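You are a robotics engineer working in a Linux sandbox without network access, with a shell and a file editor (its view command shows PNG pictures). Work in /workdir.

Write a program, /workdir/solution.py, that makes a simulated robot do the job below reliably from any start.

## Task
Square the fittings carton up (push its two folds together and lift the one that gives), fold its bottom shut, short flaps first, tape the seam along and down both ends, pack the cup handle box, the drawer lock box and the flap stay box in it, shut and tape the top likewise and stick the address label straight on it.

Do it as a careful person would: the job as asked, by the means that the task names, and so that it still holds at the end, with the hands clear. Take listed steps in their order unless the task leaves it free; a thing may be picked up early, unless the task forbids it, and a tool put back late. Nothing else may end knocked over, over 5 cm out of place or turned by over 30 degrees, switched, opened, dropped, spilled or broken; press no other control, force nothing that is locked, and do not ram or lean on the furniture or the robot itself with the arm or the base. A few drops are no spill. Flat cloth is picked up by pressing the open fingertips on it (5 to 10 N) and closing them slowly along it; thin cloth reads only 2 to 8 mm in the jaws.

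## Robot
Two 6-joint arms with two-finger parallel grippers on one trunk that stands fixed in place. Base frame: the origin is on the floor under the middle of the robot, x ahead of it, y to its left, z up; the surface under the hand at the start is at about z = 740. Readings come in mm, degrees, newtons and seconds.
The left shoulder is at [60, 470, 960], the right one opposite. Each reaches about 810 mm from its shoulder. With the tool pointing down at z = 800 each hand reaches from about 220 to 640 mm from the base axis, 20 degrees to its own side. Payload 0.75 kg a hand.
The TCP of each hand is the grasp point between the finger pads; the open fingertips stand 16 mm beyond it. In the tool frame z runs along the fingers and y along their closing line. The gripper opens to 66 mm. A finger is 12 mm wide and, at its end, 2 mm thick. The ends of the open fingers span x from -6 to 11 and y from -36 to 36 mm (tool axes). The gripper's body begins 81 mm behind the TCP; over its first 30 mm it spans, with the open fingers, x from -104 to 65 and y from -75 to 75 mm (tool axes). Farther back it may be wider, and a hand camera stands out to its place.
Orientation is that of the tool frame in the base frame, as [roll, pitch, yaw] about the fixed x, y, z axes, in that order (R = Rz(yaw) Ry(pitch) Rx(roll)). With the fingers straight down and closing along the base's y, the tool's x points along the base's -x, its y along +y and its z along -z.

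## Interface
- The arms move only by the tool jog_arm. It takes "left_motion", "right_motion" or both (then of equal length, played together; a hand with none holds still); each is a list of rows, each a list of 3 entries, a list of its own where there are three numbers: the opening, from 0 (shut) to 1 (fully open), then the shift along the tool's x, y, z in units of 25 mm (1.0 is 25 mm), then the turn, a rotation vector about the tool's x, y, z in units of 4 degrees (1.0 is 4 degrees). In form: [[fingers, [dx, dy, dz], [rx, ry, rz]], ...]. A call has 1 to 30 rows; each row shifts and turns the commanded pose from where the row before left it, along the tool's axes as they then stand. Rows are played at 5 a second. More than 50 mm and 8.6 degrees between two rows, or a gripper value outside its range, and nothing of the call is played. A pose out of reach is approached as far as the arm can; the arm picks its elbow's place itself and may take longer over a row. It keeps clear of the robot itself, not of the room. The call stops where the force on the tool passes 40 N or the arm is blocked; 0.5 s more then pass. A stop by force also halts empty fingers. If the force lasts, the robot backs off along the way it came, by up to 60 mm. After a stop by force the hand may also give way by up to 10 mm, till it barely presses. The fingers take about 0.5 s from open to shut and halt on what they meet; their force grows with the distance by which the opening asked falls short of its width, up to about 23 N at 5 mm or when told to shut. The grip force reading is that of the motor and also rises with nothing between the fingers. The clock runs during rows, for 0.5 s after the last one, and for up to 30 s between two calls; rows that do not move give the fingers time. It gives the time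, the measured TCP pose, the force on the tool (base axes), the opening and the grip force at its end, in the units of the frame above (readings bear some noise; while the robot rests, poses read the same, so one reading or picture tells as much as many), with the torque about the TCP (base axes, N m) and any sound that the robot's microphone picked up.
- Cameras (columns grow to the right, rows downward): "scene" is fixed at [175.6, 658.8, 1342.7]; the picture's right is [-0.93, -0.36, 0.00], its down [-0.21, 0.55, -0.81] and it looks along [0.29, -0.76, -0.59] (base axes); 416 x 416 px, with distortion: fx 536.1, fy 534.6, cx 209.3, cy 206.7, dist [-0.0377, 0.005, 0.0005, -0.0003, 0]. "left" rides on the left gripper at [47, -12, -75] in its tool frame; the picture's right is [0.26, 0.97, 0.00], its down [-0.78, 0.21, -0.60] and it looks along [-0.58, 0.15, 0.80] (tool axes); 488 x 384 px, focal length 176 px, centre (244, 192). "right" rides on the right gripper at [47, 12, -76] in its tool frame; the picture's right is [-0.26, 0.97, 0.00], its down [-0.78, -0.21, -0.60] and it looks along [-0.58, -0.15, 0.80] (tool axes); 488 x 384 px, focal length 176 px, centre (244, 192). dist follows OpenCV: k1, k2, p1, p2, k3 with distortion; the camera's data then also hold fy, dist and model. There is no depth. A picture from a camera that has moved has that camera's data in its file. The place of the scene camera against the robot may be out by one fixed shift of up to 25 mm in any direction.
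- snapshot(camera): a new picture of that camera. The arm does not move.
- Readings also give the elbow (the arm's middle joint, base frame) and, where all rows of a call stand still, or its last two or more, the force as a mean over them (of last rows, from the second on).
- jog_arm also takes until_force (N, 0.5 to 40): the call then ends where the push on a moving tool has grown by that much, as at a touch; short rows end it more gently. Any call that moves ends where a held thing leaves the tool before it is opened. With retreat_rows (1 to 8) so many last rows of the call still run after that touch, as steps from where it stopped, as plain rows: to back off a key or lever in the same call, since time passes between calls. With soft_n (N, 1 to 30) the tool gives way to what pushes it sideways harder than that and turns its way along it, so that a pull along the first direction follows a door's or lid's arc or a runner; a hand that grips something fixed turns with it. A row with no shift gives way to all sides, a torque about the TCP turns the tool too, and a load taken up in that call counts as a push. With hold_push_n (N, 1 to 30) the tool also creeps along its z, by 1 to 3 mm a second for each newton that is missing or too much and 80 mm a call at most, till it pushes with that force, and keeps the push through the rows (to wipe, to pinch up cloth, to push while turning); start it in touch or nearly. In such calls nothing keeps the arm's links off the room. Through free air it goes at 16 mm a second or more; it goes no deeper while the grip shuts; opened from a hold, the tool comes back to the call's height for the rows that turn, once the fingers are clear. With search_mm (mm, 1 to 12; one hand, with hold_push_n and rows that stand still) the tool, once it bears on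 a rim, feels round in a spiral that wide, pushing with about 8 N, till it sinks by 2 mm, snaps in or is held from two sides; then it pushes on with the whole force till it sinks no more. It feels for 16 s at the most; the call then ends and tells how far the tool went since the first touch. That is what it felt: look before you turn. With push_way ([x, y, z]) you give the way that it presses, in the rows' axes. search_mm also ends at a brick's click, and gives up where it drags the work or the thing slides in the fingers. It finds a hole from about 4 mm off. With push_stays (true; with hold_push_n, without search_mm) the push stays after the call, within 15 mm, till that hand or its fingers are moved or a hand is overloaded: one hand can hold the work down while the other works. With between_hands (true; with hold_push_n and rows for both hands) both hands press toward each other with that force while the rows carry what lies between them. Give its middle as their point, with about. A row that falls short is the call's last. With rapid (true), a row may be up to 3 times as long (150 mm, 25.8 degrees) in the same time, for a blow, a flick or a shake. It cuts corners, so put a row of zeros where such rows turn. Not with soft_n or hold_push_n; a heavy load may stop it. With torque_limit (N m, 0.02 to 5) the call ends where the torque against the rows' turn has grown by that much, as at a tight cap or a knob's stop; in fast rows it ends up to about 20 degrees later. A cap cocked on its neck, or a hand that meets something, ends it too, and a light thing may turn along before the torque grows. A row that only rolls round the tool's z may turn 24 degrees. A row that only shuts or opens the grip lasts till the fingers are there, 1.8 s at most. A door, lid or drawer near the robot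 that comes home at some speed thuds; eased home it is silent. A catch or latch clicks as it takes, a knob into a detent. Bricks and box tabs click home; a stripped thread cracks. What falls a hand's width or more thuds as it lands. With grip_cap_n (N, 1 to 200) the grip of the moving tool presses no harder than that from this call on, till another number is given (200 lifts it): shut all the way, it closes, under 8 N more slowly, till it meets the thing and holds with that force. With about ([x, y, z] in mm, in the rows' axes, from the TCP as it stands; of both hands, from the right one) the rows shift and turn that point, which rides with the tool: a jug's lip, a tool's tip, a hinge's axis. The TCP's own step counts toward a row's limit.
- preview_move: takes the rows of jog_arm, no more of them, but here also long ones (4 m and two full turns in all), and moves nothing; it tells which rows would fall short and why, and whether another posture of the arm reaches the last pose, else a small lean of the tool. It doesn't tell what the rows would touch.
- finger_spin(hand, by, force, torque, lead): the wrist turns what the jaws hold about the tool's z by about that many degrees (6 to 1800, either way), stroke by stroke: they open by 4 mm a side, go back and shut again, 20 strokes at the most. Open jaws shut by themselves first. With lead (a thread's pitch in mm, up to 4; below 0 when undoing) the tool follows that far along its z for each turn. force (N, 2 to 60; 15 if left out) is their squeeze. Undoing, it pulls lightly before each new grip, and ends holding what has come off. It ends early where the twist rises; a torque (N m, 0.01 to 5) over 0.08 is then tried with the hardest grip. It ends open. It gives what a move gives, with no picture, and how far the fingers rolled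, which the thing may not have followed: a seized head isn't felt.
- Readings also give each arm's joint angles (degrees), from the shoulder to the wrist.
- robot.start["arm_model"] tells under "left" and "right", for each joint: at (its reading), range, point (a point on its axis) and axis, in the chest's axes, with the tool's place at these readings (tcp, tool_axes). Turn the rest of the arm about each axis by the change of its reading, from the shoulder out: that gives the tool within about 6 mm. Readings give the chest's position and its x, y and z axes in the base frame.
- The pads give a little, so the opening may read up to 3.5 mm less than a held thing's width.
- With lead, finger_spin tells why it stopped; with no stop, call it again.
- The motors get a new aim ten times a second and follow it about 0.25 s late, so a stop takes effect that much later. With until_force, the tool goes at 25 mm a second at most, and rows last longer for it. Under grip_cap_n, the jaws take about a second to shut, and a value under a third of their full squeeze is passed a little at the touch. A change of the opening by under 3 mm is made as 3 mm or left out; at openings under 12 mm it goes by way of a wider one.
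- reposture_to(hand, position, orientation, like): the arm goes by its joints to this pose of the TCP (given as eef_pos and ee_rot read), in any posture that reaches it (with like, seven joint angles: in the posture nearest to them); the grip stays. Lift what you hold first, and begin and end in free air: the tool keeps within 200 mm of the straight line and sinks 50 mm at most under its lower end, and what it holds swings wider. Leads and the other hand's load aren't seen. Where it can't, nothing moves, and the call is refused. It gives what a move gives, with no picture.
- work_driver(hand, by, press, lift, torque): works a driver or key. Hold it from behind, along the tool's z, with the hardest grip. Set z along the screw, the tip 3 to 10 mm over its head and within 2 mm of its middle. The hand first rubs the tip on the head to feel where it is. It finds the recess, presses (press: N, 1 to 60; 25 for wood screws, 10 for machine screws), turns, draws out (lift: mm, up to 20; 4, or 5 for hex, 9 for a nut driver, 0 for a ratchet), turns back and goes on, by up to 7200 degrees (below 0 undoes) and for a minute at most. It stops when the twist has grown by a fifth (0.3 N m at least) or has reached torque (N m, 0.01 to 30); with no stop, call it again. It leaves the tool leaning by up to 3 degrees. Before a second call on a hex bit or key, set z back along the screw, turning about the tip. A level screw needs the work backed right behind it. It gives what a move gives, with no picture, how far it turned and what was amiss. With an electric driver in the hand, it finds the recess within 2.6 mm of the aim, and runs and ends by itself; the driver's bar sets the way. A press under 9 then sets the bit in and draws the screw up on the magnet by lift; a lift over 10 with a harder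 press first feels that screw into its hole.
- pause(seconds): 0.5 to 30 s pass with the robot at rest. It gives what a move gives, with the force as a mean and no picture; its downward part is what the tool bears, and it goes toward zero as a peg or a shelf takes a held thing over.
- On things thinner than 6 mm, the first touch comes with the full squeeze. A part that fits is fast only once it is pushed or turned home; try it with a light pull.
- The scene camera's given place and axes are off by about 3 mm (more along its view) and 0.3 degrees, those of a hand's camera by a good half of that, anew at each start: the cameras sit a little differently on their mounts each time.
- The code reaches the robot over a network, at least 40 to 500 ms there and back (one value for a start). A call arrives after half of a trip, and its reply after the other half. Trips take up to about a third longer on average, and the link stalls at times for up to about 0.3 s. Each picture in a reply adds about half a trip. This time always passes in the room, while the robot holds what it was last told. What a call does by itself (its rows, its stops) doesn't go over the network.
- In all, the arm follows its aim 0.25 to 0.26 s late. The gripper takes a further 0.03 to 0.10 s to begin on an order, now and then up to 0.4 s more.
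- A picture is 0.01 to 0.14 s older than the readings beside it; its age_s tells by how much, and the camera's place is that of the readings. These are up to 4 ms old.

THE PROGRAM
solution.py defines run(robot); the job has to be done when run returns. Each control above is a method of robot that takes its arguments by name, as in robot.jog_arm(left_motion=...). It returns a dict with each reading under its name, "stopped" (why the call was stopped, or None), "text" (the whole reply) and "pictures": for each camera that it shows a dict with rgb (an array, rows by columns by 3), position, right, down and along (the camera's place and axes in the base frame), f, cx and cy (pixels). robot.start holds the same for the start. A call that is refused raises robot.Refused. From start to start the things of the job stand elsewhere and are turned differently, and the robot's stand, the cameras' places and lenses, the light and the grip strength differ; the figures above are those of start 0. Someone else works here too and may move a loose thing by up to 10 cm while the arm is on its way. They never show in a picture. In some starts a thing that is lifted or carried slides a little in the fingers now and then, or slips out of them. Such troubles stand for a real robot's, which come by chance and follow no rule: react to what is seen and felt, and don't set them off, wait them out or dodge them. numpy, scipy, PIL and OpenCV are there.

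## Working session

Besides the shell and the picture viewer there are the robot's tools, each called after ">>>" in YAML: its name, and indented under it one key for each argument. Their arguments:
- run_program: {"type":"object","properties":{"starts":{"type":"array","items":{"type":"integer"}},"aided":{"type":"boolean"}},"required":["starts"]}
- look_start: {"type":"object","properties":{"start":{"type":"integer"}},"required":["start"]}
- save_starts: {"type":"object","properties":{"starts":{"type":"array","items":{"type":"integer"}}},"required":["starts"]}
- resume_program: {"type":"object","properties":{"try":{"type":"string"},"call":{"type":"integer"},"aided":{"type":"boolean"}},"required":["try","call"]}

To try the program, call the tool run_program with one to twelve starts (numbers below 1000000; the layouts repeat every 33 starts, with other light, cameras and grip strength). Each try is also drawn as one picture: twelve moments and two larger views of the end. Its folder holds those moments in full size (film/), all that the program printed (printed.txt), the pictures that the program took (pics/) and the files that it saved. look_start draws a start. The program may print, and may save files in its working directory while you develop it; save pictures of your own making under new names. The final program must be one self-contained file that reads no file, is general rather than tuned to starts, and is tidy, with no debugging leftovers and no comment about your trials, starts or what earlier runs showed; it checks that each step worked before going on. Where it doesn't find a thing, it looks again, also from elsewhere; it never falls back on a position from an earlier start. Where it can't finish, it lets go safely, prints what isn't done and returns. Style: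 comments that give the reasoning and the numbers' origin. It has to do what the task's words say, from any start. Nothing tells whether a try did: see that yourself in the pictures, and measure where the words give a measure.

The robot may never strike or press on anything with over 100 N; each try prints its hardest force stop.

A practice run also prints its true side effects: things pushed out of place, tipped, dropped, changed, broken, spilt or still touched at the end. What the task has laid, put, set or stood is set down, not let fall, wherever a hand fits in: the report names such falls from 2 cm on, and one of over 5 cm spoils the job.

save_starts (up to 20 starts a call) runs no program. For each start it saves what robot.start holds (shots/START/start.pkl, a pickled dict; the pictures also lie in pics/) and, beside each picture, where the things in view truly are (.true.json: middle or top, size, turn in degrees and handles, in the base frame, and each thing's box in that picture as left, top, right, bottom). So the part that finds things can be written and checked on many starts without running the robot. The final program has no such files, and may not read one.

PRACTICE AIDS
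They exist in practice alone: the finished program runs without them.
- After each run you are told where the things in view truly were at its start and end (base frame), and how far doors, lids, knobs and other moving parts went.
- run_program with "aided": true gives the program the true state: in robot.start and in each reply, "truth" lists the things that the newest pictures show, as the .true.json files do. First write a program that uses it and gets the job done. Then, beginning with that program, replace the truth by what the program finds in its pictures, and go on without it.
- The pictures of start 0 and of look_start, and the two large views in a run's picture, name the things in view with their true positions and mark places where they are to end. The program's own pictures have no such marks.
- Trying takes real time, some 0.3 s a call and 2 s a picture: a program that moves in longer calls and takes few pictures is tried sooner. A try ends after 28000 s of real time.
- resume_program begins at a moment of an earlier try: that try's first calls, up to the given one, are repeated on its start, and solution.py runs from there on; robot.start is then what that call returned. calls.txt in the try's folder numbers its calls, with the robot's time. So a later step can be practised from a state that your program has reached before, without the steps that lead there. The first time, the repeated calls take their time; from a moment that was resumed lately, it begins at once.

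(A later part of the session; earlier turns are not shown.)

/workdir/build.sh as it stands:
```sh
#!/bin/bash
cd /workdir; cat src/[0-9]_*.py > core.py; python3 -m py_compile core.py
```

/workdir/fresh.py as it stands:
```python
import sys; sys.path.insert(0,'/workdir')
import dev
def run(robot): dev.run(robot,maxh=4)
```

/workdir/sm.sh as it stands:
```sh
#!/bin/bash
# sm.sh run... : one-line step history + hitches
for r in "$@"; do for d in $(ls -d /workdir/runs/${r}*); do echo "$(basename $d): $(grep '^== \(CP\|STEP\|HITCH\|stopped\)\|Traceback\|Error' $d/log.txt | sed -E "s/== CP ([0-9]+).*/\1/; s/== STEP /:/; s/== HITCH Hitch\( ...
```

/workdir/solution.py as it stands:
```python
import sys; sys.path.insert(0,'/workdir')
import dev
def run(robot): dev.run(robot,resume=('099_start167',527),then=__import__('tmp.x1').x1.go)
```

```bash
cd /workdir; cat src/6_tape.py
```

```text
HANDLE = 24.0   # the gun's handle, between the jaws
# Where the gun is picked up. Nearer by, the leaning hand would touch the robot;
# turned less, the wrist would have to pass through straight.
STAND = Gun(410, -650, 15)
TIPPING_PLACE = Gun(380, -570, -15)   # where the hand can lean far over to either side


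class Taper(Folder):
    """The tape gun, in the right hand."""

    # Where the fingertips are on the gun, in its axes. The hand leans towards the head, so that the gun
    # can hang from it; from a grip straight across the handle it would swing down and creep out.
    usual_grasp = grasp = np.array([41.0, 0, -18]), lean(X, 45, camera_up=True)
    strips = 0        # how many have been begun on this end of the carton
    gun_home = None   # where it lay before it was first touched

    def see_gun(self):
        arm, gun = self.right, self.gun
        views = self.look({arm: self.vantage(arm, point(gun, TABLE) + 70 * heading(gun.yaw), gun.yaw, 0, 260)})
        try:
            self.gun = find_gun(views, self.carton, gun)
        except Hitch:
            self.gun = find_gun(self.sweep(arm), self.carton)
        self.gun_home = self.gun_home or self.gun

    def on_handle(self, gun, up=0, gap=JAWS):
        """From above; with the hand the other way round if the gun, as last seen, points back at the robot.
        An upright hand reaches 555 from its shoulder: beyond that it leans out."""
        p, R = gun.pose()
        p = p + R[:, 0] * LIES[gun.lie][3]
        out = point(p - self.right.shoulder, 0)
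        R = turn(np.cross(out, Z), np.clip((size(out) - 555) / 3.5, 0, 40)) @ lean(heading(gun.yaw), 0, abs(wrap(self.gun.yaw)) > 115)
        return Aim(point(p, max(p[2] - 21, TABLE + 8 + abs(R[2, 1]) * JAWS / 2) + up), R, gap)

    def tipping(self, gun, tipped):
        """The hand rolls it past its balance: that is at 26 degrees when it stands on edge, at 66 when it lies on its face."""
        (p, R), grip = gun.pose(), self.on_handle(gun)
        for share in np.linspace(0, 0.55 if tipped.lie in (FLAT, FACE_DOWN) else 0.88, 5)[1:]:
            q, Q = between((p, R), tipped.pose(), share)
            q[2] = TABLE + 4 - (np.concatenate(GUN + [LOOSE_END]) @ Q[2]).min()
            aim = Aim(q + Q @ R.T @ (grip.p - p), Q @ R.T @ grip.R, JAWS)
            yield aim.moved(Z * max(TABLE + 8 - hand([aim])[:, 2].min(), 0)).opened(0)

    def handle_gun(self, there, lie):
        """Draws the gun there by its handle, and tips it if it is to lie another way. The open hand
        comes upright before it rises, or its lower finger would take the handle along."""
        arm, gun, end = self.right, self.gun, there._replace(lie=lie)
        aims = [self.on_handle(there, 1, 0), *(self.tipping(there, end) if there.lie != lie else ())]
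        leaving = [self.on_handle(end, up) for up in (2, 130)]
        self.body.enter({arm: [self.on_handle(gun, 130), self.on_handle(gun), *aims, *leaving]})
        self.approach({arm: self.on_handle(gun, 55)})
        self.gun = find_gun(self.pictures(arm), self.carton, gun)
        if self.gun.lie == gun.lie and size(np.subtract(self.gun, gun)[:2]) < 30:
            self.move({arm: self.on_handle(self.gun)}, 15)
            self.grip(arm)
            self.move({arm: aims}, 12, 5, holding=HANDLE)
            self.gun = end
            self.grip(arm, JAWS)
            self.move({arm: leaving}, 25)
        self.rise(arm, 1000)

    def shift_gun(self, goal):
        """If it has fallen some other way up, it is first turned back, a quarter at a time; a raised handle is pressed down."""
        for _ in range(7):
            self.see_gun()
            gun, place = self.gun, goal if self.gun.lie == FLAT else TIPPING_PLACE
            by = wrap(place.yaw - gun.yaw)
            if gun.lie == FLAT and size(np.subtract(gun, goal)[:2]) < 15 and abs(by) < 8:
                return
            there = Gun(*place[:2], gun.yaw + np.clip(by, -90, 90), HEAD_UP if gun.lie == HANDLE_UP else gun.lie)
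            self.handle_gun(there, there.lie if abs(by) > 90 else HEAD_UP if gun.lie == FACE_DOWN else FLAT)
        raise Hitch("the tape gun won't lie where it should")

    def gun_at(self, p, R, gap=0):
        return Aim(p + R @ self.grasp[0], R @ self.grasp[1], gap)

    def roller_at(self, p, way, angle, push=np.zeros(3)):
        """The roller's middle at p, rolling along `way`; at -90 degrees the gun hangs straight down."""
        R = frame(np.cross(Z, way), way * cos(angle) + Z * sin(angle))
        aim = self.gun_at(p - R @ ROLLER, R)
        return aim._replace(push=push, at=p - aim.p)

    def raising(self, gun):
        """Up by the handle while the head stays on the table, then low over it and round towards the carton."""
        p, R = gun.pose()
        head = point(p + R[:, 0] * 248, TABLE)
        swing = [self.gun_at(head + Q @ (p - head) + Z * min(angle, 3) - R[:, 0] * max(1.5 * angle - 30, 0), Q @ R)
                 for angle in range(0, 61, 10) for Q in [turn(R[:, 1], angle)]]
        return swing, [swing[-1].moved(30 * Z - 20 * R[:, 0])] + [
            self.roller_at(np.array([x, y, z]), heading(way), angle)
            for x, y, z, way, angle in ((480, -540, 790.0, -30, -80), (440, -480, 800.0, 30, -90), (450, -400, 800.0, 90, -90))]

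    def reaching(self, gun):
        grip, way = self.gun_at(*gun.pose(), JAWS), heading(gun.yaw)
        return [Aim(grip.p + 110 * Z + 35 * way, lean(way, 20, camera_up=True), JAWS), grip.moved(35 * Z), grip]

    def take_gun(self):
        arm = self.right
        self.shift_gun(STAND)
        above, near, grip = self.reaching(self.gun)
        self.body.enter({arm: [above, near, grip, *sum(self.raising(self.gun), [])]})
        self.approach({arm: near}, mm=20)
        self.move({arm: grip}, 10, rest=2)
        self.grip(arm)
        demand(abs(self.body.gap(arm) - HANDLE + 2) < 5, "the tape gun isn't in the jaws")
        (p, R), (tips, axes) = self.gun.pose(), self.body.pose(arm)
        self.grasp = (tips - p) @ R * (1, 0, 1), R.T @ grip.R
        swing, carry = self.raising(self.gun)
        self.move({arm: swing[1:]}, 15, 4, holding=HANDLE)
        arm.load = 3.5, (np.array([120, 15, 0]) - self.grasp[0]) @ self.grasp[1]   # its weight is mostly the roll's
        self.move({arm: carry}, 30, 6, holding=HANDLE)

    def check_grasp(self, views):
        self.grasp = find_grasp(views, *self.body.pose(self.right), self.grasp, self.carton.parts())

    def lay_gun_down(self):
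        """If it has slid in the jaws it is laid so much farther out, so that the hand ends where it began. The hand
        leans no more than it did then, or its housing would meet the table: that turns the gun back in the jaws."""
        arm = self.right
        with suppress(Hitch):
            self.check_grasp(self.pictures(arm))
        x, y, _ = point(self.gun, 0) + heading(self.gun.yaw) * max(self.usual_grasp[0][0] - self.grasp[0][0], 0)
        self.gun = self.gun._replace(x=x, y=y)
        swing, carry = self.raising(self.gun)
        self.grasp = np.array([self.grasp[0][0], 0, self.usual_grasp[0][2]]), self.usual_grasp[1]
        above, near, grip = self.reaching(self.gun)
        swing = [Aim(point(aim.p, max(aim.p[2], grip.p[2])), grip.R if aim.R[2, 2] > grip.R[2, 2] else aim.R) for aim in swing]
        self.move({arm: carry[::-1]}, 30, 6, holding=HANDLE)
        arm.load = 0.0, np.zeros(3)
        self.move({arm: swing[::-1]}, 15, 4, holding=HANDLE)
        self.grip(arm, JAWS)
        self.move({arm: [near, above]})

    def taping(self, carton):
        """The left hand holds the flaps shut, at first astride the seam and then beside it. The roller, 12 in radius,
        runs up one end wall, along the seam and down the other; the tape takes hold from about 5 N on. At the far
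        wall the gun leans well ahead, so that the roller meets it and the blade stays off the tape."""
        u, n, top = carton.u, carton.n, carton.top

        def astride(up, force=0):
            return Aim(top + 80 * u + up * Z, lean(-u, 40), JAWS, -force * Z)

        def beside(up, force=0, along=20, across=52):
            return Aim(top + along * u + across * n + up * Z, lean(heading(carton.yaw + 115), 55), 0, -force * Z)

        def roll(*stations):
            return {self.right: [self.roller_at(top + along * u + up * Z, u, angle, force * (u * cos(way) + Z * sin(way)))
                                 for along, up, angle, force, way in stations]}

        return [({self.left: [astride(65)]}, 35),
                (roll((-170, -58, -90, 0, 0), (-137, -58, -90, 0, 0)), 15),
                ({self.left: [astride(40, 5), astride(20, 12), astride(10, 12)]}, 8),
                (roll((-124, -58, -90, 0, 0), (-120, -58, -90, 8, 0)), 4),
                (roll((-120, -20, -90, 8, 0), (-120, -8, -90, 8, 0)), 8),
                # The push eases at the corner, or the roller would shoot over it and the blade cut.
                (roll((-122, -2, -90, 5, 0), (-124, 6, -90, 3, 0), (-123, 17, -90, 2, 0), (-113, 16, -90, 2, -45), (-100, 12, -90, 8, -90)), 4),
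                (roll((-20, 12, -90, 8, -90)), 10),
                ({self.left: [astride(10), astride(60), beside(90, 0, 100, 90), beside(25)]}, 30),
                ({self.left: [beside(4, 12)]}, 8),
                (roll((50, 12, -100, 8, -90)), 14),
                (roll((107, 12, -100, 8, -90)), 10),
                # Loaded, it would spring far down the wall from this corner: so it goes round in the air.
                # Its weight and the wall's push turn it by 8 degrees in the jaws: the roller is 25 lower than told.
                (roll((108, 18, -100, 0, 0), (128, 20, -135, 0, 0), (131, 14, -149, 0, 0), (130, 0, -149, 0, 0)), 8),
                (roll((124, 0, -149, 8, 180)), 4),
                (roll((124, -15, -149, 8, 180)), 5),
                (roll((124, -32, -149, 8, 180)), 5),
                # Tipping the gun back brings the blade onto the tape.
                (roll(*((124, -38, angle, 7, 180) for angle in (-136, -130, -124, -116))), 8),
                (roll((150, -38, -116, 0, 0), (160, 50, -100, 0, 0), (-170, 50, -90, 0, 0)), 30),
                ({self.left: [beside(4), beside(90, 0, 60, 100)]}, 30)]

    def run_tape(self, carton):
        """The roller has to keep within 15 mm of the seam, or the tape doesn't take."""
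        arm, shift, views = self.right, np.zeros(3), self.pictures(self.right, self.left)
        self.check_carton(views[1:])
        self.check_grasp(views)
        script = self.taping(carton)
        demand(self.grasp[0][0] > 15 and reachable(arm, route(script, arm), 0), "the tape gun has slid too far in the jaws")
        self.approach({arm: script[1][0][arm][-1]})
        self.guesses, self.body.heard = (carton._replace(long_left=90, long_right=90), carton), ""
        self.perform(script[2:3])
        for plan, mm in script[3:5]:
            shift = self.roll_along(plan[arm], mm, shift)
        demand("rip" in self.body.heard, "the tape doesn't come off the roll")
        self.strips += 1
        for plan, mm in script[5:]:
            if arm in plan:
                shift = self.roll_along(plan[arm], mm, shift)
            else:
                self.move(plan, mm, 4)

    def roll_along(self, aims, mm, shift):
        """One stretch. The gun pries the jaws apart as it is pressed, so the roller is then fed in by as much as the
        hand has overshot. A hand that is held back at a corner takes it again, wider. Gives the shift from here on."""
        arm, n, first, last = self.right, self.carton.n, aims[0].push, aims[-1].push
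        shift = n * (shift @ n) + first * (shift @ first) / max(first @ first, 1)   # a feed holds for one face only
        for _ in range(4):
            self.move({arm: [aim.moved(shift) for aim in aims]}, mm, 4, holding=HANDLE)
            if size(np.cross(first, last)) < 1 or self.body.lag(arm) @ unit(first) > -8:
                break
            shift = shift - 8 * unit(last)
        else:
            raise Hitch("the roller won't go round the corner")
        shift = shift - 0.7 * n * (self.body.lag(arm) @ n + shift @ n)   # back towards the seam
        for _ in range(4 * (size(last) > 7.5)):
            beyond = self.body.lag(arm) @ unit(last)
            if abs(beyond) < 1.5:
                break
            shift = shift + beyond * unit(last)
            demand(shift @ unit(last) < 32, "the roller has lost the carton")
            self.move({arm: aims[-1].moved(shift)}, 4, holding=HANDLE)
        return shift

    def tape(self):
        if self.in_place([self.taping], *TAPING_PLACE):
            arm, carton, self.guesses = self.right, self.carton, (self.carton,)
            self.rest(*self.arms)
            self.take_gun()
            script = self.taping(carton)
            try:
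                self.approach(script[0][0])
                self.approach(script[1][0], holding=HANDLE)
                self.run_tape(carton)
            except Hitch:
                if self.body.gap(arm) > HANDLE - 9:
                    self.rest(self.left)
                    clear = self.taping(carton)[-2][0][arm][-1]
                    self.move({arm: [Aim(point(arm.aim.p, arm.aim.p[2] + 60) - arm.aim.push * 3, arm.aim.R), clear]}, 15, holding=HANDLE)
                    self.lay_gun_down()
                raise
            self.lay_gun_down()

    def is_taped(self):
        """After three strips it is enough that the flaps stay shut."""
        return self.carton.long_left > 80 and (self.strips >= 3 or min(tape_seen(self.views, self.carton)) > 0.8)
```

```bash
cd /workdir; ./build.sh; cp fresh.py solution.py; df -h /workdir | tail -1; ls runs | tail -5
```

```text
/dev/vda        252G  9.3G   72G  12% /
099_start167
099_start168
099_start169
099_start170
100_start167
```

>>> run_program:
  starts: [163,166,167,170,171,172]
  aided: true

```text
start 163: the program ran to its end; ended at 1506 s after 678 calls; force stops 1, the hardest at 45 N; side effects: carton label is still touched; picture: runs/101_start163/film.png
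truly, at the start (base frame, mm): fittings carton middle [400.0, -307.0, 742.0], turned -113.0 degrees; cup handle box middle [276.0, 46.0, 761.0], turned -3.0 degrees; fittings carton inside top [359.0, -289.0, 818.0], turned -113.0 degrees; drawer lock box middle [336.0, 155.0, 760.0], turned 129.0 degrees; flap stay box middle [472.0, -101.0, 757.0], turned -30.0 degrees; address label middle [488.0, 48.0, 815.0], turned -64.0 degrees; fittings carton back wall middle [342.0, -445.0, 751.0], turned to 178.0 degrees (shut 90.0, open 0.0); fittings carton back top flap middle [423.0, -479.0, 751.0], turned to 0.0 degrees (shut 90.0, open 0.0); fittings carton right wall middle [328.0, -477.0, 744.0], turned to 2.0 degrees (shut 90.0, open 0.0); label feeder middle [511.0, 59.0, 777.0], turned -64.0 degrees; fittings carton back bottom flap middle [260.0, -410.0, 751.0], turned to 0.0 degrees (shut 90.0, open 0.0); fittings carton right top flap middle [406.0, -510.0, 744.0], turned to -0.0 degrees (shut 90.0, open 0.0); fittings carton front top flap middle [482.0, -341.0, 742.0], turned to 0.0 degrees (shut 90.0, open 0.0); fittings carton left wall middle [414.0, -274.0, 748.0], turned to 2.0 degrees (shut 90.0, open 0.0); fittings carton left top flap middle [492.0, -307.0, 748.0], turned to 0.0 degrees (shut 90.0, open 0.0); fittings carton right bottom flap middle [250.0, -444.0, 744.0], turned to -0.0 degrees (shut 90.0, open 0.0)
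truly, at the end (base frame, mm): address label middle [294.0, 298.0, 956.0], turned -45.0 degrees; fittings carton right top flap middle [357.0, -255.0, 838.0], turned to 91.6 degrees (shut 90.0, open 0.0); fittings carton right wall middle [374.0, -289.0, 792.0], turned to 88.9 degrees (shut 90.0, open 0.0); fittings carton back top flap middle [291.0, -206.0, 843.0], turned to 90.0 degrees (shut 90.0, open 0.0); fittings carton back wall middle [257.0, -222.0, 792.0], turned to 91.1 degrees (shut 90.0, open 0.0); fittings carton front top flap middle [360.0, -171.0, 843.0], turned to 90.3 degrees (shut 90.0, open 0.0); red tape gun middle [498.0, -615.0, 769.0], turned 13.0 degrees; label feeder middle [511.0, 59.0, 777.0], turned -64.0 degrees; leaflet middle [710.0, -397.0, 873.0], turned -85.0 degrees
truly, parts that move: fittings carton back wall turns from 90 (shut) to 0 (open) degrees: 178 at the start, 45 to 178 on the way, 91.1 at the end; fittings carton back top flap turns from 90 (shut) to 0 (open) degrees: 0 at the start, -1.1 to 90.4 on the way, 90 at the end; fittings carton right wall turns from 90 (shut) to 0 (open) degrees: 2 at the start, 2 to 135 on the way, 88.9 at the end; fittings carton back bottom flap turns from 90 (shut) to 0 (open) degrees: 0 at the start, 0 to 90.3 on the way, 90 at the end; fittings carton right top flap turns from 90 (shut) to 0 (open) degrees: -0 at the start, -1.1 to 161.2 on the way, 91.6 at the end; fittings carton front top flap turns from 90 (shut) to 0 (open) degrees: 0 at the start, 0 to 90.4 on the way, 90.3 at the end; fittings carton left wall turns from 90 (shut) to 0 (open) degrees: 2 at the start, 2 to 135 on the way, 88.9 at the end; fittings carton left top flap turns from 90 (shut) to 0 (open) degrees: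 0 at the start, 0 to 161.3 on the way, 90.4 at the end
pack: stopped in row 4 (left hand): the force on the tool changed by as much as was asked; the commanded pose now lies on the row's line, as far along as the tool got
label: stopped in row 4 (left hand): the force on the tool passed its limit at 45 N (the readings are from after the stop); the commanded pose is now the measured one
label: the label can't be brought over the carton
Stopped, for the address label is lost. Not done: the label.

start 166: the program ran to its end; ended at 1395 s after 628 calls; force stops 0; side effects: none; picture: runs/101_start166/film.png
truly, at the start (base frame, mm): fittings carton middle [460.0, -133.0, 742.0], turned -98.0 degrees; cup handle box middle [330.0, 188.0, 761.0], turned -53.0 degrees; fittings carton inside top [415.0, -127.0, 818.0], turned -98.0 degrees; drawer lock box middle [445.0, 65.0, 760.0], turned 69.0 degrees; flap stay box middle [261.0, 13.0, 757.0], turned 85.0 degrees; address label middle [531.0, 227.0, 815.0], turned -99.0 degrees; fittings carton back bottom flap middle [352.0, -269.0, 751.0], turned to 0.0 degrees (shut 90.0, open 0.0); fittings carton back wall middle [440.0, -281.0, 751.0], turned to 178.0 degrees (shut 90.0, open 0.0); fittings carton front bottom flap middle [372.0, -121.0, 742.0], turned to 0.0 degrees (shut 90.0, open 0.0); fittings carton left bottom flap middle [380.0, -87.0, 748.0], turned to 0.0 degrees (shut 90.0, open 0.0); fittings carton left wall middle [464.0, -98.0, 748.0], turned to 2.0 degrees (shut 90.0, open 0.0); label feeder middle [556.0, 223.0, 777.0], turned -99.0 degrees; fittings carton back top flap middle [528.0, -293.0, 751.0], turned to 0.0 degrees (shut 90.0, open 0.0); fittings carton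 front top flap middle [548.0, -144.0, 742.0], turned to 0.0 degrees (shut 90.0, open 0.0); fittings carton left top flap middle [548.0, -109.0, 748.0], turned to 0.0 degrees (shut 90.0, open 0.0); leaflet middle [726.0, -93.0, 873.0], turned -89.0 degrees
truly, at the end (base frame, mm): fittings carton middle [418.0, -67.0, 792.0], turned -41.0 degrees; address label middle [384.0, -99.0, 845.0], turned -131.0 degrees; red tape gun middle [512.0, -551.0, 769.0], turned 17.0 degrees; fittings carton back top flap middle [341.0, -153.0, 843.0], turned to 90.1 degrees (shut 90.0, open 0.0); fittings carton right top flap middle [422.0, -173.0, 838.0], turned to 92.3 degrees (shut 90.0, open 0.0); fittings carton back wall middle [316.0, -182.0, 792.0], turned to 89.9 degrees (shut 90.0, open 0.0); fittings carton right wall middle [451.0, -198.0, 792.0], turned to 90.1 degrees (shut 90.0, open 0.0); label feeder middle [556.0, 223.0, 777.0], turned -99.0 degrees; fittings carton front top flap middle [393.0, -95.0, 843.0], turned to 90.3 degrees (shut 90.0, open 0.0); fittings carton left top flap middle [311.0, -76.0, 837.0], turned to 93.3 degrees (shut 90.0, open 0.0); fittings carton left wall middle [283.0, -51.0, 792.0], turned to 90.1 degrees (shut 90.0, open 0.0)
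truly, parts that move: fittings carton back bottom flap turns from 90 (shut) to 0 (open) degrees: 0 at the start, -0.5 to 90.5 on the way, 90 at the end; fittings carton back wall turns from 90 (shut) to 0 (open) degrees: 178 at the start, 45 to 178 on the way, 89.9 at the end; fittings carton front bottom flap turns from 90 (shut) to 0 (open) degrees: 0 at the start, -0.5 to 90.6 on the way, 90 at the end; fittings carton left bottom flap turns from 90 (shut) to 0 (open) degrees: 0 at the start, 0 to 162.8 on the way, 89.7 at the end; fittings carton left wall turns from 90 (shut) to 0 (open) degrees: 2 at the start, 2 to 135 on the way, 90.1 at the end; fittings carton back top flap turns from 90 (shut) to 0 (open) degrees: 0 at the start, -1.7 to 90.5 on the way, 90.1 at the end; fittings carton front top flap turns from 90 (shut) to 0 (open) degrees: 0 at the start, 0 to 90.5 on the way, 90.3 at the end; fittings carton left top flap turns from 90 (shut) to 0 (open) degrees: 0 at the start, 0 to 163.5 on the way, 93.3 at the end
pack: the flap stay box has been moved

start 167: the program ran to its end; ended at 1197 s after 578 calls; force stops 0; side effects: none; picture: runs/101_start167/film.png
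truly, at the start (base frame, mm): fittings carton middle [302.0, -195.0, 742.0], turned -97.0 degrees; cup handle box middle [366.0, 113.0, 761.0], turned 74.0 degrees; fittings carton inside top [258.0, -189.0, 818.0], turned -97.0 degrees; drawer lock box middle [261.0, 54.0, 760.0], turned -120.0 degrees; flap stay box middle [244.0, 221.0, 757.0], turned -93.0 degrees; address label middle [506.0, 119.0, 815.0], turned -126.0 degrees; fittings carton back top flap middle [372.0, -354.0, 751.0], turned to 0.0 degrees (shut 90.0, open 0.0); fittings carton front top flap middle [390.0, -206.0, 742.0], turned to 0.0 degrees (shut 90.0, open 0.0); fittings carton left top flap middle [391.0, -170.0, 748.0], turned to 0.0 degrees (shut 90.0, open 0.0); leaflet middle [621.0, -274.0, 873.0], turned -93.0 degrees; fittings carton back wall middle [284.0, -344.0, 751.0], turned to 178.0 degrees (shut 90.0, open 0.0); fittings carton left wall middle [306.0, -160.0, 748.0], turned to 2.0 degrees (shut 90.0, open 0.0); label feeder middle [527.0, 104.0, 777.0], turned -126.0 degrees; fittings carton back bottom flap middle [196.0, -333.0, 751.0], turned to 0.0 degrees (shut 90.0, open 0.0); fittings carton front bottom flap middle [214.0, -184.0, 742.0], turned to 0.0 degrees (shut 90.0, open 0.0); fittings carton left bottom flap middle [222.0, -150.0, 748.0], turned to 0.0 degrees (shut 90.0, open 0.0)
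truly, at the end (base frame, mm): fittings carton middle [427.0, -72.0, 792.0], turned -44.0 degrees; address label middle [390.0, -98.0, 845.0], turned -134.0 degrees; red tape gun middle [422.0, -583.0, 769.0], turned -5.0 degrees; fittings carton back top flap middle [350.0, -158.0, 843.0], turned to 90.0 degrees (shut 90.0, open 0.0); fittings carton right top flap middle [427.0, -180.0, 838.0], turned to 92.0 degrees (shut 90.0, open 0.0); fittings carton back wall middle [323.0, -185.0, 792.0], turned to 91.5 degrees (shut 90.0, open 0.0); fittings carton right wall middle [456.0, -206.0, 792.0], turned to 88.5 degrees (shut 90.0, open 0.0); label feeder middle [527.0, 104.0, 777.0], turned -126.0 degrees; leaflet middle [621.0, -274.0, 873.0], turned -93.0 degrees; fittings carton front top flap middle [400.0, -99.0, 843.0], turned to 90.3 degrees (shut 90.0, open 0.0); fittings carton left top flap middle [322.0, -77.0, 839.0], turned to 90.9 degrees (shut 90.0, open 0.0); fittings carton left wall middle [294.0, -51.0, 792.0], turned to 88.5 degrees (shut 90.0, open 0.0)
truly, parts that move: fittings carton back top flap turns from 90 (shut) to 0 (open) degrees: 0 at the start, -0.8 to 90.4 on the way, 90 at the end; fittings carton front top flap turns from 90 (shut) to 0 (open) degrees: 0 at the start, 0 to 90.4 on the way, 90.3 at the end; fittings carton left top flap turns from 90 (shut) to 0 (open) degrees: 0 at the start, 0 to 161.2 on the way, 90.9 at the end; fittings carton back wall turns from 90 (shut) to 0 (open) degrees: 178 at the start, 45 to 178 on the way, 91.5 at the end; fittings carton left wall turns from 90 (shut) to 0 (open) degrees: 2 at the start, 2 to 135 on the way, 88.5 at the end; fittings carton back bottom flap turns from 90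 (shut) to 0 (open) degrees: 0 at the start, 0 to 90.4 on the way, 90 at the end; fittings carton front bottom flap turns from 90 (shut) to 0 (open) degrees: 0 at the start, -0.5 to 90.4 on the way, 90 at the end; fittings carton left bottom flap turns from 90 (shut) to 0 (open) degrees: 0 at the start, 0 to 159.7 on the way, 89.7 at the end

start 170: the program ran to its end; ended at 1384 s after 779 calls; force stops 0; side effects: none; picture: runs/101_start170/film.png
truly, at the start (base frame, mm): fittings carton middle [405.0, -193.0, 742.0], turned -90.0 degrees; cup handle box middle [394.0, 197.0, 761.0], turned 21.0 degrees; fittings carton inside top [360.0, -193.0, 818.0], turned -90.0 degrees; drawer lock box middle [341.0, -8.0, 760.0], turned 105.0 degrees; flap stay box middle [228.0, 40.0, 757.0], turned -82.0 degrees; address label middle [450.0, 22.0, 815.0], turned -95.0 degrees; label feeder middle [476.0, 20.0, 777.0], turned -95.0 degrees; fittings carton left bottom flap middle [320.0, -157.0, 748.0], turned to 0.0 degrees (shut 90.0, open 0.0); fittings carton left wall middle [405.0, -158.0, 748.0], turned to 2.0 degrees (shut 90.0, open 0.0); fittings carton front bottom flap middle [316.0, -192.0, 742.0], turned to 0.0 degrees (shut 90.0, open 0.0); fittings carton back bottom flap middle [315.0, -342.0, 751.0], turned to 0.0 degrees (shut 90.0, open 0.0); fittings carton back wall middle [404.0, -343.0, 751.0], turned to 178.0 degrees (shut 90.0, open 0.0); fittings carton left top flap middle [490.0, -158.0, 748.0], turned to 0.0 degrees (shut 90.0, open 0.0); fittings carton front top flap middle [494.0, -193.0, 742.0], turned to 0.0 degrees (shut 90.0, open 0.0); fittings carton back top flap middle [493.0, -343.0, 751.0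], turned to 0.0 degrees (shut 90.0, open 0.0); leaflet middle [689.0, -205.0, 873.0], turned -91.0 degrees
truly, at the end (base frame, mm): fittings carton middle [251.0, -99.0, 866.0], turned -83.0 degrees; cup handle box middle [263.0, 231.0, 761.0], turned 91.0 degrees; fittings carton inside top [327.0, -89.0, 911.0], turned -83.0 degrees; drawer lock box middle [429.0, 218.0, 760.0], turned 90.0 degrees; flap stay box middle [348.0, 232.0, 762.0], turned -90.0 degrees; address label middle [450.0, 22.0, 815.0], turned -95.0 degrees; fittings carton front bottom flap middle [252.0, -99.0, 955.0], turned to 1.4 degrees (shut 90.0, open 0.0); fittings carton left bottom flap middle [313.0, 4.0, 951.0], turned to 0.0 degrees (shut 90.0, open 0.0); fittings carton right bottom flap middle [341.0, -218.0, 951.0], turned to 0.0 degrees (shut 90.0, open 0.0); fittings carton back bottom flap middle [404.0, -115.0, 955.0], turned to 0.0 degrees (shut 90.0, open 0.0); fittings carton left wall middle [313.0, 4.0, 866.0], turned to 76.2 degrees (shut 90.0, open 0.0); fittings carton right wall middle [341.0, -218.0, 866.0], turned to 76.2 degrees (shut 90.0, open 0.0); fittings carton back wall middle [404.0, -115.0, 866.0], turned to 103.8 degrees (shut 90.0, open 0.0); fittings carton front top flap middle [252.0, -99.0, 778.0], turned to 1.4 degrees (shut 90.0, open 0.0); fittings carton left top flap middle [313.0, 4.0, 782.0], turned to 0.0 degrees (shut 90.0, open 0.0); fittings carton right top flap middle [341.0, -219.0, 782.0], turned to -0.7 degrees (shut 90.0, open 0.0)
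truly, parts that move: fittings carton left bottom flap turns from 90 (shut) to 0 (open) degrees: 0 at the start, 0 to 0 on the way, 0 at the end; fittings carton left wall turns from 90 (shut) to 0 (open) degrees: 2 at the start, 2 to 135 on the way, 76.2 at the end; fittings carton front bottom flap turns from 90 (shut) to 0 (open) degrees: 0 at the start, -1.3 to 3.4 on the way, 1.4 at the end; fittings carton back bottom flap turns from 90 (shut) to 0 (open) degrees: 0 at the start, 0 to 0 on the way, 0 at the end; fittings carton back wall turns from 90 (shut) to 0 (open) degrees: 178 at the start, 45 to 178 on the way, 103.8 at the end; fittings carton left top flap turns from 90 (shut) to 0 (open) degrees: 0 at the start, 0 to 0 on the way, 0 at the end; fittings carton front top flap turns from 90 (shut) to 0 (open) degrees: 0 at the start, 0 to 1.5 on the way, 1.4 at the end; fittings carton back top flap turns from 90 (shut) to 0 (open) degrees: 0 at the start, -0.5 to 1.2 on the way, -0.2 at the end
roll: row 4 (row 4: the arm would meet the robot's body; short by 6.0 mm and 0.0 degrees)
fold short flaps: the carton has been moved
fold short flaps: the carton has been moved
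fold short flaps: the carton has been moved
true up: the carton has been moved

start 171: the program ran to its end; ended at 1233 s after 621 calls; force stops 0; side effects: none; picture: runs/101_start171/film.png
truly, at the start (base frame, mm): fittings carton middle [346.0, -69.0, 742.0], turned -73.0 degrees; cup handle box middle [345.0, 364.0, 761.0], turned -178.0 degrees; fittings carton inside top [303.0, -82.0, 818.0], turned -73.0 degrees; drawer lock box middle [455.0, 175.0, 760.0], turned 102.0 degrees; flap stay box middle [314.0, 217.0, 757.0], turned -29.0 degrees; address label middle [586.0, 270.0, 815.0], turned -91.0 degrees; fittings carton left bottom flap middle [254.0, -60.0, 748.0], turned to 0.0 degrees (shut 90.0, open 0.0); fittings carton front bottom flap middle [261.0, -94.0, 742.0], turned to 0.0 degrees (shut 90.0, open 0.0); fittings carton left wall middle [335.0, -35.0, 748.0], turned to 2.0 degrees (shut 90.0, open 0.0); fittings carton left top flap middle [417.0, -10.0, 748.0], turned to 0.0 degrees (shut 90.0, open 0.0); fittings carton back bottom flap middle [304.0, -238.0, 751.0], turned to 0.0 degrees (shut 90.0, open 0.0); label feeder middle [612.0, 270.0, 777.0], turned -91.0 degrees; fittings carton back wall middle [389.0, -212.0, 751.0], turned to 178.0 degrees (shut 90.0, open 0.0); fittings carton front top flap middle [431.0, -43.0, 742.0], turned to 0.0 degrees (shut 90.0, open 0.0); fittings carton back top flap middle [474.0, -186.0, 751.0], turned to 0.0 degrees (shut 90.0, open 0.0)
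truly, at the end (base frame, mm): fittings carton middle [406.0, -69.0, 792.0], turned -38.0 degrees; address label middle [374.0, -94.0, 845.0], turned -127.0 degrees; red tape gun middle [410.0, -506.0, 769.0], turned 18.0 degrees; fittings carton back top flap middle [335.0, -160.0, 843.0], turned to 89.9 degrees (shut 90.0, open 0.0); fittings carton back wall middle [312.0, -190.0, 792.0], turned to 89.9 degrees (shut 90.0, open 0.0); fittings carton right top flap middle [418.0, -174.0, 839.0], turned to 90.0 degrees (shut 90.0, open 0.0); fittings carton right wall middle [448.0, -198.0, 792.0], turned to 90.1 degrees (shut 90.0, open 0.0); fittings carton front top flap middle [383.0, -99.0, 843.0], turned to 90.3 degrees (shut 90.0, open 0.0); label feeder middle [612.0, 270.0, 777.0], turned -91.0 degrees; fittings carton left top flap middle [301.0, -84.0, 839.0], turned to 90.0 degrees (shut 90.0, open 0.0)
truly, parts that move: fittings carton left bottom flap turns from 90 (shut) to 0 (open) degrees: 0 at the start, 0 to 158.5 on the way, 89.7 at the end; fittings carton front bottom flap turns from 90 (shut) to 0 (open) degrees: 0 at the start, -1.5 to 90.3 on the way, 90 at the end; fittings carton left wall turns from 90 (shut) to 0 (open) degrees: 2 at the start, 2 to 135 on the way, 90.1 at the end; fittings carton left top flap turns from 90 (shut) to 0 (open) degrees: 0 at the start, 0 to 161.2 on the way, 90 at the end; fittings carton back bottom flap turns from 90 (shut) to 0 (open) degrees: 0 at the start, -1.5 to 90.3 on the way, 90 at the end; fittings carton back wall turns from 90 (shut) to 0 (open) degrees: 178 at the start, 45 to 178 on the way, 89.9 at the end; fittings carton front top flap turns from 90 (shut) to 0 (open) degrees: 0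 at the start, -0.2 to 90.3 on the way, 90.3 at the end; fittings carton back top flap turns from 90 (shut) to 0 (open) degrees: 0 at the start, -1 to 90.3 on the way, 89.9 at the end
tape: the thing has left the fingers

start 172: the program ran to its end; ended at 1351 s after 675 calls; force stops 0; side effects: none; picture: runs/101_start172/film.png
truly, at the start (base frame, mm): fittings carton middle [380.0, -205.0, 742.0], turned -90.0 degrees; cup handle box middle [323.0, 0.0, 761.0], turned -30.0 degrees; fittings carton inside top [335.0, -205.0, 818.0], turned -90.0 degrees; drawer lock box middle [388.0, 201.0, 760.0], turned 68.0 degrees; flap stay box middle [501.0, -35.0, 757.0], turned 116.0 degrees; address label middle [505.0, 90.0, 815.0], turned -90.0 degrees; label feeder middle [531.0, 90.0, 777.0], turned -90.0 degrees; fittings carton left bottom flap middle [295.0, -170.0, 748.0], turned to 0.0 degrees (shut 90.0, open 0.0); fittings carton front bottom flap middle [291.0, -205.0, 742.0], turned to 0.0 degrees (shut 90.0, open 0.0); fittings carton left wall middle [380.0, -170.0, 748.0], turned to 2.0 degrees (shut 90.0, open 0.0); fittings carton left top flap middle [465.0, -170.0, 748.0], turned to 0.0 degrees (shut 90.0, open 0.0); fittings carton back bottom flap middle [291.0, -355.0, 751.0], turned to 0.0 degrees (shut 90.0, open 0.0); fittings carton front top flap middle [469.0, -205.0, 742.0], turned to 0.0 degrees (shut 90.0, open 0.0); fittings carton back wall middle [380.0, -355.0, 751.0], turned to 178.0 degrees (shut 90.0, open 0.0); fittings carton right bottom flap middle [295.0, -390.0, 744.0], turned to -0.0 degrees (shut 90.0, open 0.0); fittings carton right wall middle [380.0, -390.0, 744.0], turned to 2.0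 degrees (shut 90.0, open 0.0)
truly, at the end (base frame, mm): fittings carton middle [410.0, -67.0, 792.0], turned -40.0 degrees; address label middle [378.0, -94.0, 845.0], turned -129.0 degrees; red tape gun middle [400.0, -615.0, 769.0], turned 11.0 degrees; fittings carton back top flap middle [339.0, -158.0, 843.0], turned to 90.0 degrees (shut 90.0, open 0.0); fittings carton right top flap middle [418.0, -175.0, 838.0], turned to 91.7 degrees (shut 90.0, open 0.0); fittings carton back wall middle [314.0, -187.0, 792.0], turned to 91.3 degrees (shut 90.0, open 0.0); fittings carton right wall middle [448.0, -199.0, 792.0], turned to 88.7 degrees (shut 90.0, open 0.0); fittings carton back bottom flap middle [339.0, -158.0, 742.0], turned to 90.0 degrees (shut 90.0, open 0.0); fittings carton front top flap middle [386.0, -96.0, 843.0], turned to 90.3 degrees (shut 90.0, open 0.0); label feeder middle [531.0, 90.0, 777.0], turned -90.0 degrees; fittings carton left top flap middle [306.0, -79.0, 839.0], turned to 90.8 degrees (shut 90.0, open 0.0); fittings carton left wall middle [276.0, -56.0, 792.0], turned to 88.7 degrees (shut 90.0, open 0.0)
truly, parts that move: fittings carton left bottom flap turns from 90 (shut) to 0 (open) degrees: 0 at the start, 0 to 160.7 on the way, 89.7 at the end; fittings carton front bottom flap turns from 90 (shut) to 0 (open) degrees: 0 at the start, -1.5 to 90.3 on the way, 90 at the end; fittings carton left wall turns from 90 (shut) to 0 (open) degrees: 2 at the start, 2 to 135 on the way, 88.7 at the end; fittings carton left top flap turns from 90 (shut) to 0 (open) degrees: 0 at the start, 0 to 159.5 on the way, 90.8 at the end; fittings carton back bottom flap turns from 90 (shut) to 0 (open) degrees: 0 at the start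, 0 to 90.3 on the way, 90 at the end; fittings carton front top flap turns from 90 (shut) to 0 (open) degrees: 0 at the start, -0.3 to 90.4 on the way, 90.3 at the end; fittings carton back wall turns from 90 (shut) to 0 (open) degrees: 178 at the start, 45 to 178 on the way, 91.3 at the end; fittings carton right bottom flap turns from 90 (shut) to 0 (open) degrees: -0 at the start, -0 to 160.9 on the way, 89.7 at the end
pack: the thing has left the fingers
pack: the thing has left the fingers
pack: the thing has left the fingers
tape: the thing has left the fingers
```

```bash
cd /workdir; ./sm.sh 101 | cut -c1-1000; tail -40 runs/101_start163/log.txt | cut -c1-200
```

```text
101_start163: 65:square 87:square 101:square 126:roll 144:short 161:long 173:long 190:tape 255:roll 268:roll 279:roll 294:roll 306:pack 321:pack 351:pack 357:pack  !!"stopped in row 4 (left hand): the force on the tool changed by as much as was asked; the commanded pose now lies on  380:pack 453:pack 459:pack 489:pack 495:short 505:long 517:long 534:tape 592:label 610:label 626:label  !!'stopped in row 4 (left hand): the force on the tool passed its limit at 45 N (the readings are from after the stop); 644:label  !!"the label can't be brought over the carton"  667:label == HITCH Failure('the address label is lost') 
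101_start166: 100:square 116:square 139:roll 157:short 175:long 187:long 204:tape 258:roll 271:roll 282:roll 297:roll 309:pack 324:pack  !!'the flap stay box has been moved'  345:pack 407:pack 413:pack 438:pack 444:pack 472:pack 478:short 488:long 500:long 517:tape 570:label 609:None 
101_start167: 89:square 103:square 129:roll 147:short 166:long 178:long 195:tape 245:roll 258:roll 269:roll 281:roll 296:pack 311:pack 340:pack 346:pack 375:pack 381:pack 412:pack 418:short 428:long 440:long 457:tape 510:label 555:None 
101_start170: 97:square 113:square 123:square 136:square 163:roll  !!"row 4 (row 4: the arm would meet the robot's body; short by 6.0 mm and 0.0 degrees)"  183:roll 198:roll 210:short  !!'the carton has been moved'  227:short 239:true_up 251:true_up 260:short 272:true_up 284:true_up 293:short 305:true_up 317:true_up 326:short 338:true_up 350:true_up 359:short 371:true_up 383:true_up 392:short 404:true_up 416:true_up 425:short 437:true_up 449:true_up 458:short 470:true_up 482:true_up 491:short 503:true_up 515:true_up 524:short 536:true_up 548:true_up 557:short 569:true_up 581:true_up 590:short 602:true_up 614:short  !!'the carton has been moved'  627:true_up 639:true_up 651:true_up 663:true_up 675:true_up 687:true_up 699:short  !!'the carton has been moved'  712:true_up 724:true_up 736:true_up 748:true_up 760:true_up 772:true_up  !!'the carton has been moved'  == stopped 
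101_start171: 54:square 68:square 94:roll 111:short 128:long 140:long 157:tape 211:roll 224:roll 239:roll 251:pack 266:pack 292:pack 298:pack 326:pack 332:pack 363:pack 369:short 378:long 390:long 407:tape  !!'the thing has left the fingers'  467:tape 562:label 602:None 
101_start172: 81:square 95:square 119:roll 136:short 153:long 165:long 182:tape 248:roll 261:roll 272:roll 287:roll 299:pack 314:pack 345:pack 351:pack 380:pack 386:pack  !!'the thing has left the fingers'  411:pack  !!'the thing has left the fingers'  437:pack  !!'the thing has left the fingers'  463:pack 496:pack 502:short 512:long 524:long 541:tape  !!'the thing has left the fingers'  602:label 641:None 
#645 t1432 l [ 310  330 1010] e[ -2   3 -13] F[ 1  0 -2] o66
#646 t1433 r [ 310 -450 1010] e[0 2 3] F[-2 -1 -2] o66
#647 t1435 l [ 310  330 1000] e[ -2   4 -12] F[ 1 -1  2] o66 | r [ 310 -450 1000] e[-1  2  3] F[ 0 -1  2] o66
#648 t1438 l [432  33 959] e[  3   6 -19] F[-3  5 -1] o66
   find_feeder [513.   58.8  25.2 118.  120.   75. ] agree 0.70 true [511.0, 59.0, 777.0] -64.0 0
   label_on_feeder 1.0 agree 0.70 true [488.0, 48.0, 815.0] -64.0 0
#650 t1442 l [384  -2 885] e[  4   8 -21] F[ 0 -1  0] o26
#651 t1445 l [415  13 825] e[  4   9 -17] F[-4  4  5] o26
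#652 t1447 l [451  29 814] e[-1  2 -7] F[ 0 -1  0] o26
#653 t1449 l [451  29 814] e[3 2 8] F[-5  3 12] o2
#654 t1452 l [424  17 820] e[16 11  7] F[2 4 5] o0
#655 t1457 l [375  -6 945] e[ 0  1 -4] F[ 1 -2 -2] o0
#656 t1460 l [ 351 -169  983] e[ 2  2 -4] F[-3  5 -2] o0 | r [ 405 -276  936] e[1 2 1] F[-3 -1  0] o0
#657 t1462 l [ 351 -169  963] e[ 2  2 -9] F[ 3 -7  1] o0 | r [ 396 -258  906] e[1 1 4] F[ 0 -1  2] o0
   still_there 0.0 agree 0.98 [ 8.8 -5.8 -3. ]
   find_carton [ 326.8 -183.6  114.    90.    88.    90.    90.     0.     1. ] agree 0.98 in[ 325 -187  748] -65 backB=90 backT=90 backW=91 frontB=90 frontT=90 leftT=90 leftW=89 rightB=90 rightT=92 r
#660 t1465 l [ 351 -169  980] e[ 0  0 -1] F[-1  3 -1] o0
== HITCH Hitch("the label can't be brought over the carton")
#661 t1467 l [ 351 -169  979] e[ 1 -1  3] F[ 1 -3  0] o25
#662 t1470 l [ 336 -140 1032] e[2 2 7] F[ 4 -6  1] o25
#663 t1475 l [ 310  330 1000] e[-2  0  1] F[ 2 -2  0] o66
#664 t1477 r [ 397 -257  910] e[-1  3 -5] F[0 0 2] o25
#665 t1479 r [ 393 -286  966] e[ 0  4 -7] F[ 0  0 -2] o25
#666 t1481 r [ 393 -286 1010] e[ 0  3 -6] F[ 1  1 -2] o25
#667 t1485 r [ 310 -450 1000] e[ 1  5 -7] F[0 0 0] o66
== CP 667  t1485
== STEP label
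#668 t1486 l [ 310  330 1010] e[-2 -1  1] F[ 1  0 -1] o66
#669 t1488 r [ 310 -450 1010] e[ 1  5 -7] F[-1  0 -2] o66
#670 t1489 l [ 310  330 1000] e[-2 -1  3] F[0 0 1] o66 | r [ 310 -450 1000] e[ 1  5 -8] F[2 0 1] o66
#671 t1492 l [432  34 959] e[-1 -1  7] F[-2  5 -1] o66
   find_feeder [555.3  93.8 -57.  118.  120.   75. ] agree 0.67 true [511.0, 59.0, 777.0] -64.0 0
   label_on_feeder 0.0 agree 0.67 true [443.0, 5.0, 925.0] -3.0 85
== HITCH Failure('the address label is lost')
#673 t1495 l [432  33 966] e[ 0 -2  4] F[-3  4 -1] o66
#674 t1497 l [ 411   31 1027] e[-1 -3 -2] F[ 1  0 -2] o66
#675 t1500 l [ 310  330 1000] e[-3 -2 -1] F[ 2 -1  0] o66
#676 t1502 r [ 310 -446  992] e[ 0  3 -1] F[0 0 1] o66
#677 t1504 r [ 311 -447 1057] e[ 0  4 -1] F[ 0 -1 -2] o66
#678 t1506 r [ 310 -450 1000] e[0 3 0] F[0 0 2] o66
```

```bash
cd /workdir; grep -n "find_carton\|still_there\|== " runs/101_start170/log.txt | cut -c1-220 | sed -n 1,90p
```

```text
10:   find_carton [ 394.7 -272.8   88.6    1.2    0.     0.     0.     1.     0. ] agree 0.99 in[ 360 -193  818] -90 backW=178 leftW=2
92:== CP 97  t170
94:   find_carton [ 394.2 -276.2   88.7    1.9    0.     0.     0.     1.     0. ] agree 1.00 in[ 360 -193  818] -90 backW=178 leftW=2
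95:== STEP square
99:   still_there 1.0 agree 1.00 [ 0.5 -0.3 -0.4]
109:== CP 113  t206
111:   find_carton [ 312.8 -251.5   84.6    1.8    0.     0.     0.     1.     0. ] agree 1.00 in[ 284 -167  818] -94 backW=178 leftW=2
112:== STEP square
114:   still_there 1.0 agree 0.99 [-0.1  3.1 -0.1]
119:== CP 123  t229
121:   find_carton [ 305.3 -246.6   89.1    1.7    0.     0.     0.     1.     0. ] agree 1.00 in[ 270 -165  818] -90 backW=178 leftW=2
122:== STEP square
124:   still_there 1.0 agree 0.99 [-0.5  3.9 -0.2]
132:== CP 136  t254
134:   find_carton [ 300.6 -243.3   89.9    2.     0.     0.     0.     1.     0. ] agree 1.00 in[ 265 -164  818] -89 backW=178 leftW=2
135:== STEP square
138:   still_there 1.0 agree 0.98 [-0.1 -2.1  0.3]
158:== CP 163  t306
160:   find_carton [ 303.5 -237.4   87.6   82.1    0.     0.     0.     1.     0. ] agree 0.99 in[ 270 -220  818] -92 backW=99 frontT=1 leftW=81 rightT=-1
161:== STEP roll
167:== HITCH Hitch("row 4 (row 4: the arm would meet the robot's body; short by 6.0 mm and 0.0 degrees)")
177:== CP 183  t340
179:   find_carton [ 303.2 -235.9   87.4   81.1    0.     0.     0.     1.     0. ] agree 0.98 in[ 270 -220  818] -92 backW=99 frontT=1 leftW=81 rightT=-1 rightW=81
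180:== STEP roll
184:   still_there 1.0 agree 0.98 [ 1.2 -1.2  0.4]
190:== CP 198  t375
192:   find_carton [ 311.5 -193.    90.4   81.3    0.     0.     0.     1.     0. ] agree 0.98 in[ 277 -179  818] -89 backW=99 frontT=1 leftW=81 rightT=-1 rightW=81
193:== STEP roll
196:   still_there 1.0 agree 0.98 [0.5 0.1 0.4]
202:== CP 210  t398
204:   find_carton [ 317.7 -140.9   92.4   91.8    0.     0.     0.     0.     0. ] agree 0.97 in[ 328 -133  911] -86 backW=94 frontB=-1 frontT=2 leftW=86 rightT=-1 rightW=86
205:== STEP fold_short_flaps
209:   still_there 0.0 agree 0.95 [ 3.3 18.  -0.3]
210:== HITCH Hitch('the carton has been moved')
217:== CP 227  t427
219:   find_carton [ 318.  -140.7   92.8   92.2    0.     0.     0.     0.     0. ] agree 0.97 in[ 328 -133  911] -86 backW=94 frontB=-1 frontT=2 leftW=86 rightT=-1 rightW=86
220:== STEP fold_short_flaps
224:   still_there 1.0 agree 0.95 [ 2.8  0.  -0.2]
230:== CP 239  t448
232:   find_carton [291.  -71.1  98.  103.8   0.    0.    0.    0.    0. ] agree 0.97 in[298 -54 911] -81 backT=1 backW=103 leftW=77 rightT=-1 rightW=77
233:== STEP true_up
237:   still_there 1.0 agree 0.93 [ 1.2 -1.   0.4]
243:== CP 251  t468
245:   find_carton [ 330.  -156.6   59.7   97.9    0.     0.     0.     0.     0. ] agree 0.98 in[ 344 -147  911] -119 backW=97 leftW=83 rightT=-1 rightW=83
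246:== STEP true_up
249:   still_there 1.0 agree 0.97 [ 1.1 -2.9  0.9]
252:== CP 260  t483
254:   find_carton [ 331.5 -152.4   61.5   87.7    0.     0.     0.     0.     0. ] agree 0.97 in[ 338 -154  911] -117 backW=87 leftW=93 rightT=-1 rightW=93
255:== STEP fold_short_flaps
259:   still_there 1.0 agree 0.97 [ 1.4 -1.   0.9]
265:== CP 272  t503
267:   find_carton [290.1 -79.3  98.2 100.5   0.    0.    0.    0.    0. ] agree 0.97 in[297 -66 911] -82 backW=100 leftW=80 rightT=-1 rightW=80
268:== STEP true_up
272:   still_there 1.0 agree 0.93 [ 1. -1. -0.]
278:== CP 284  t524
280:   find_carton [ 325.  -155.7   60.    97.9    0.     0.     0.     0.     0. ] agree 0.97 in[ 339 -145  911] -119 backW=97 leftW=83 rightT=-1 rightW=83
281:== STEP true_up
284:   still_there 1.0 agree 0.97 [ 1.1 -1.8  0.4]
287:== CP 293  t538
289:   find_carton [ 321.8 -157.1   62.9   86.8    0.     0.     0.     0.     0. ] agree 0.98 in[ 329 -158  911] -116 backW=87 frontT=1 leftW=93 rightW=93
290:== STEP fold_short_flaps
294:   still_there 1.0 agree 0.97 [ 1.1 -0.8  0.2]
300:== CP 305  t559
302:   find_carton [290.7 -85.   98.1 104.6   0.    0.    0.    0.    0. ] agree 0.96 in[298 -65 911] -82 backW=104 leftW=76 rightT=-1 rightW=76
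303:== STEP true_up
307:   still_there 1.0 agree 0.93 [ 0.1  3.4 -0.4]
313:== CP 317  t579
315:   find_carton [ 323.5 -162.7   60.2  104.4    0.     0.     0.     0.     0. ] agree 0.97 in[ 342 -146  911] -118 backW=104 leftW=76 rightT=-1 rightW=76
316:== STEP true_up
319:   still_there 1.0 agree 0.97 [ 0.4 -2.4  0.6]
322:== CP 326  t594
324:   find_carton [ 317.1 -164.8   62.6   85.4    0.     0.     0.     0.     0. ] agree 0.98 in[ 326 -165  911] -116 backW=87 frontT=1 leftW=93 rightW=93
325:== STEP fold_short_flaps
329:   still_there 1.0 agree 0.97 [ 1.5  0.3 -0.2]
335:== CP 338  t615
337:   find_carton [293.4 -80.   98.2 103.9   0.    0.    0.    0.    0. ] agree 0.97 in[301 -62 911] -82 backW=103 leftW=77 rightT=-1 rightW=77
338:== STEP true_up
342:   still_there 1.0 agree 0.93 [ 0.4  2.9 -0.3]
348:== CP 350  t635
350:   find_carton [ 329.1 -161.9   60.1  100.8    0.     0.     0.     0.     0. ] agree 0.97 in[ 346 -148  911] -118 backW=100 leftW=80 rightT=-1 rightW=80
351:== STEP true_up
354:   still_there 1.0 agree 0.97 [ 1.1 -2.4  0.5]
357:== CP 359  t650
359:   find_carton [ 326.2 -162.4   62.6   86.9    0.     0.     0.     0.     0. ] agree 0.98 in[ 334 -163  911] -116 backW=87 frontT=1 leftW=93 rightW=93
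360:== STEP fold_short_flaps
364:   still_there 1.0 agree 0.97 [ 1.7 -0.7  0.5]
370:== CP 371  t670
372:   find_carton [297.6 -79.9  98.4 102.    0.    0.    0.    0.    0. ] agree 0.97 in[305 -65 911] -81 backW=102 leftW=78 rightT=-1 rightW=78
373:== STEP true_up
377:   still_there 1.0 agree 0.93 [ 0.7  0.1 -0.2]
```

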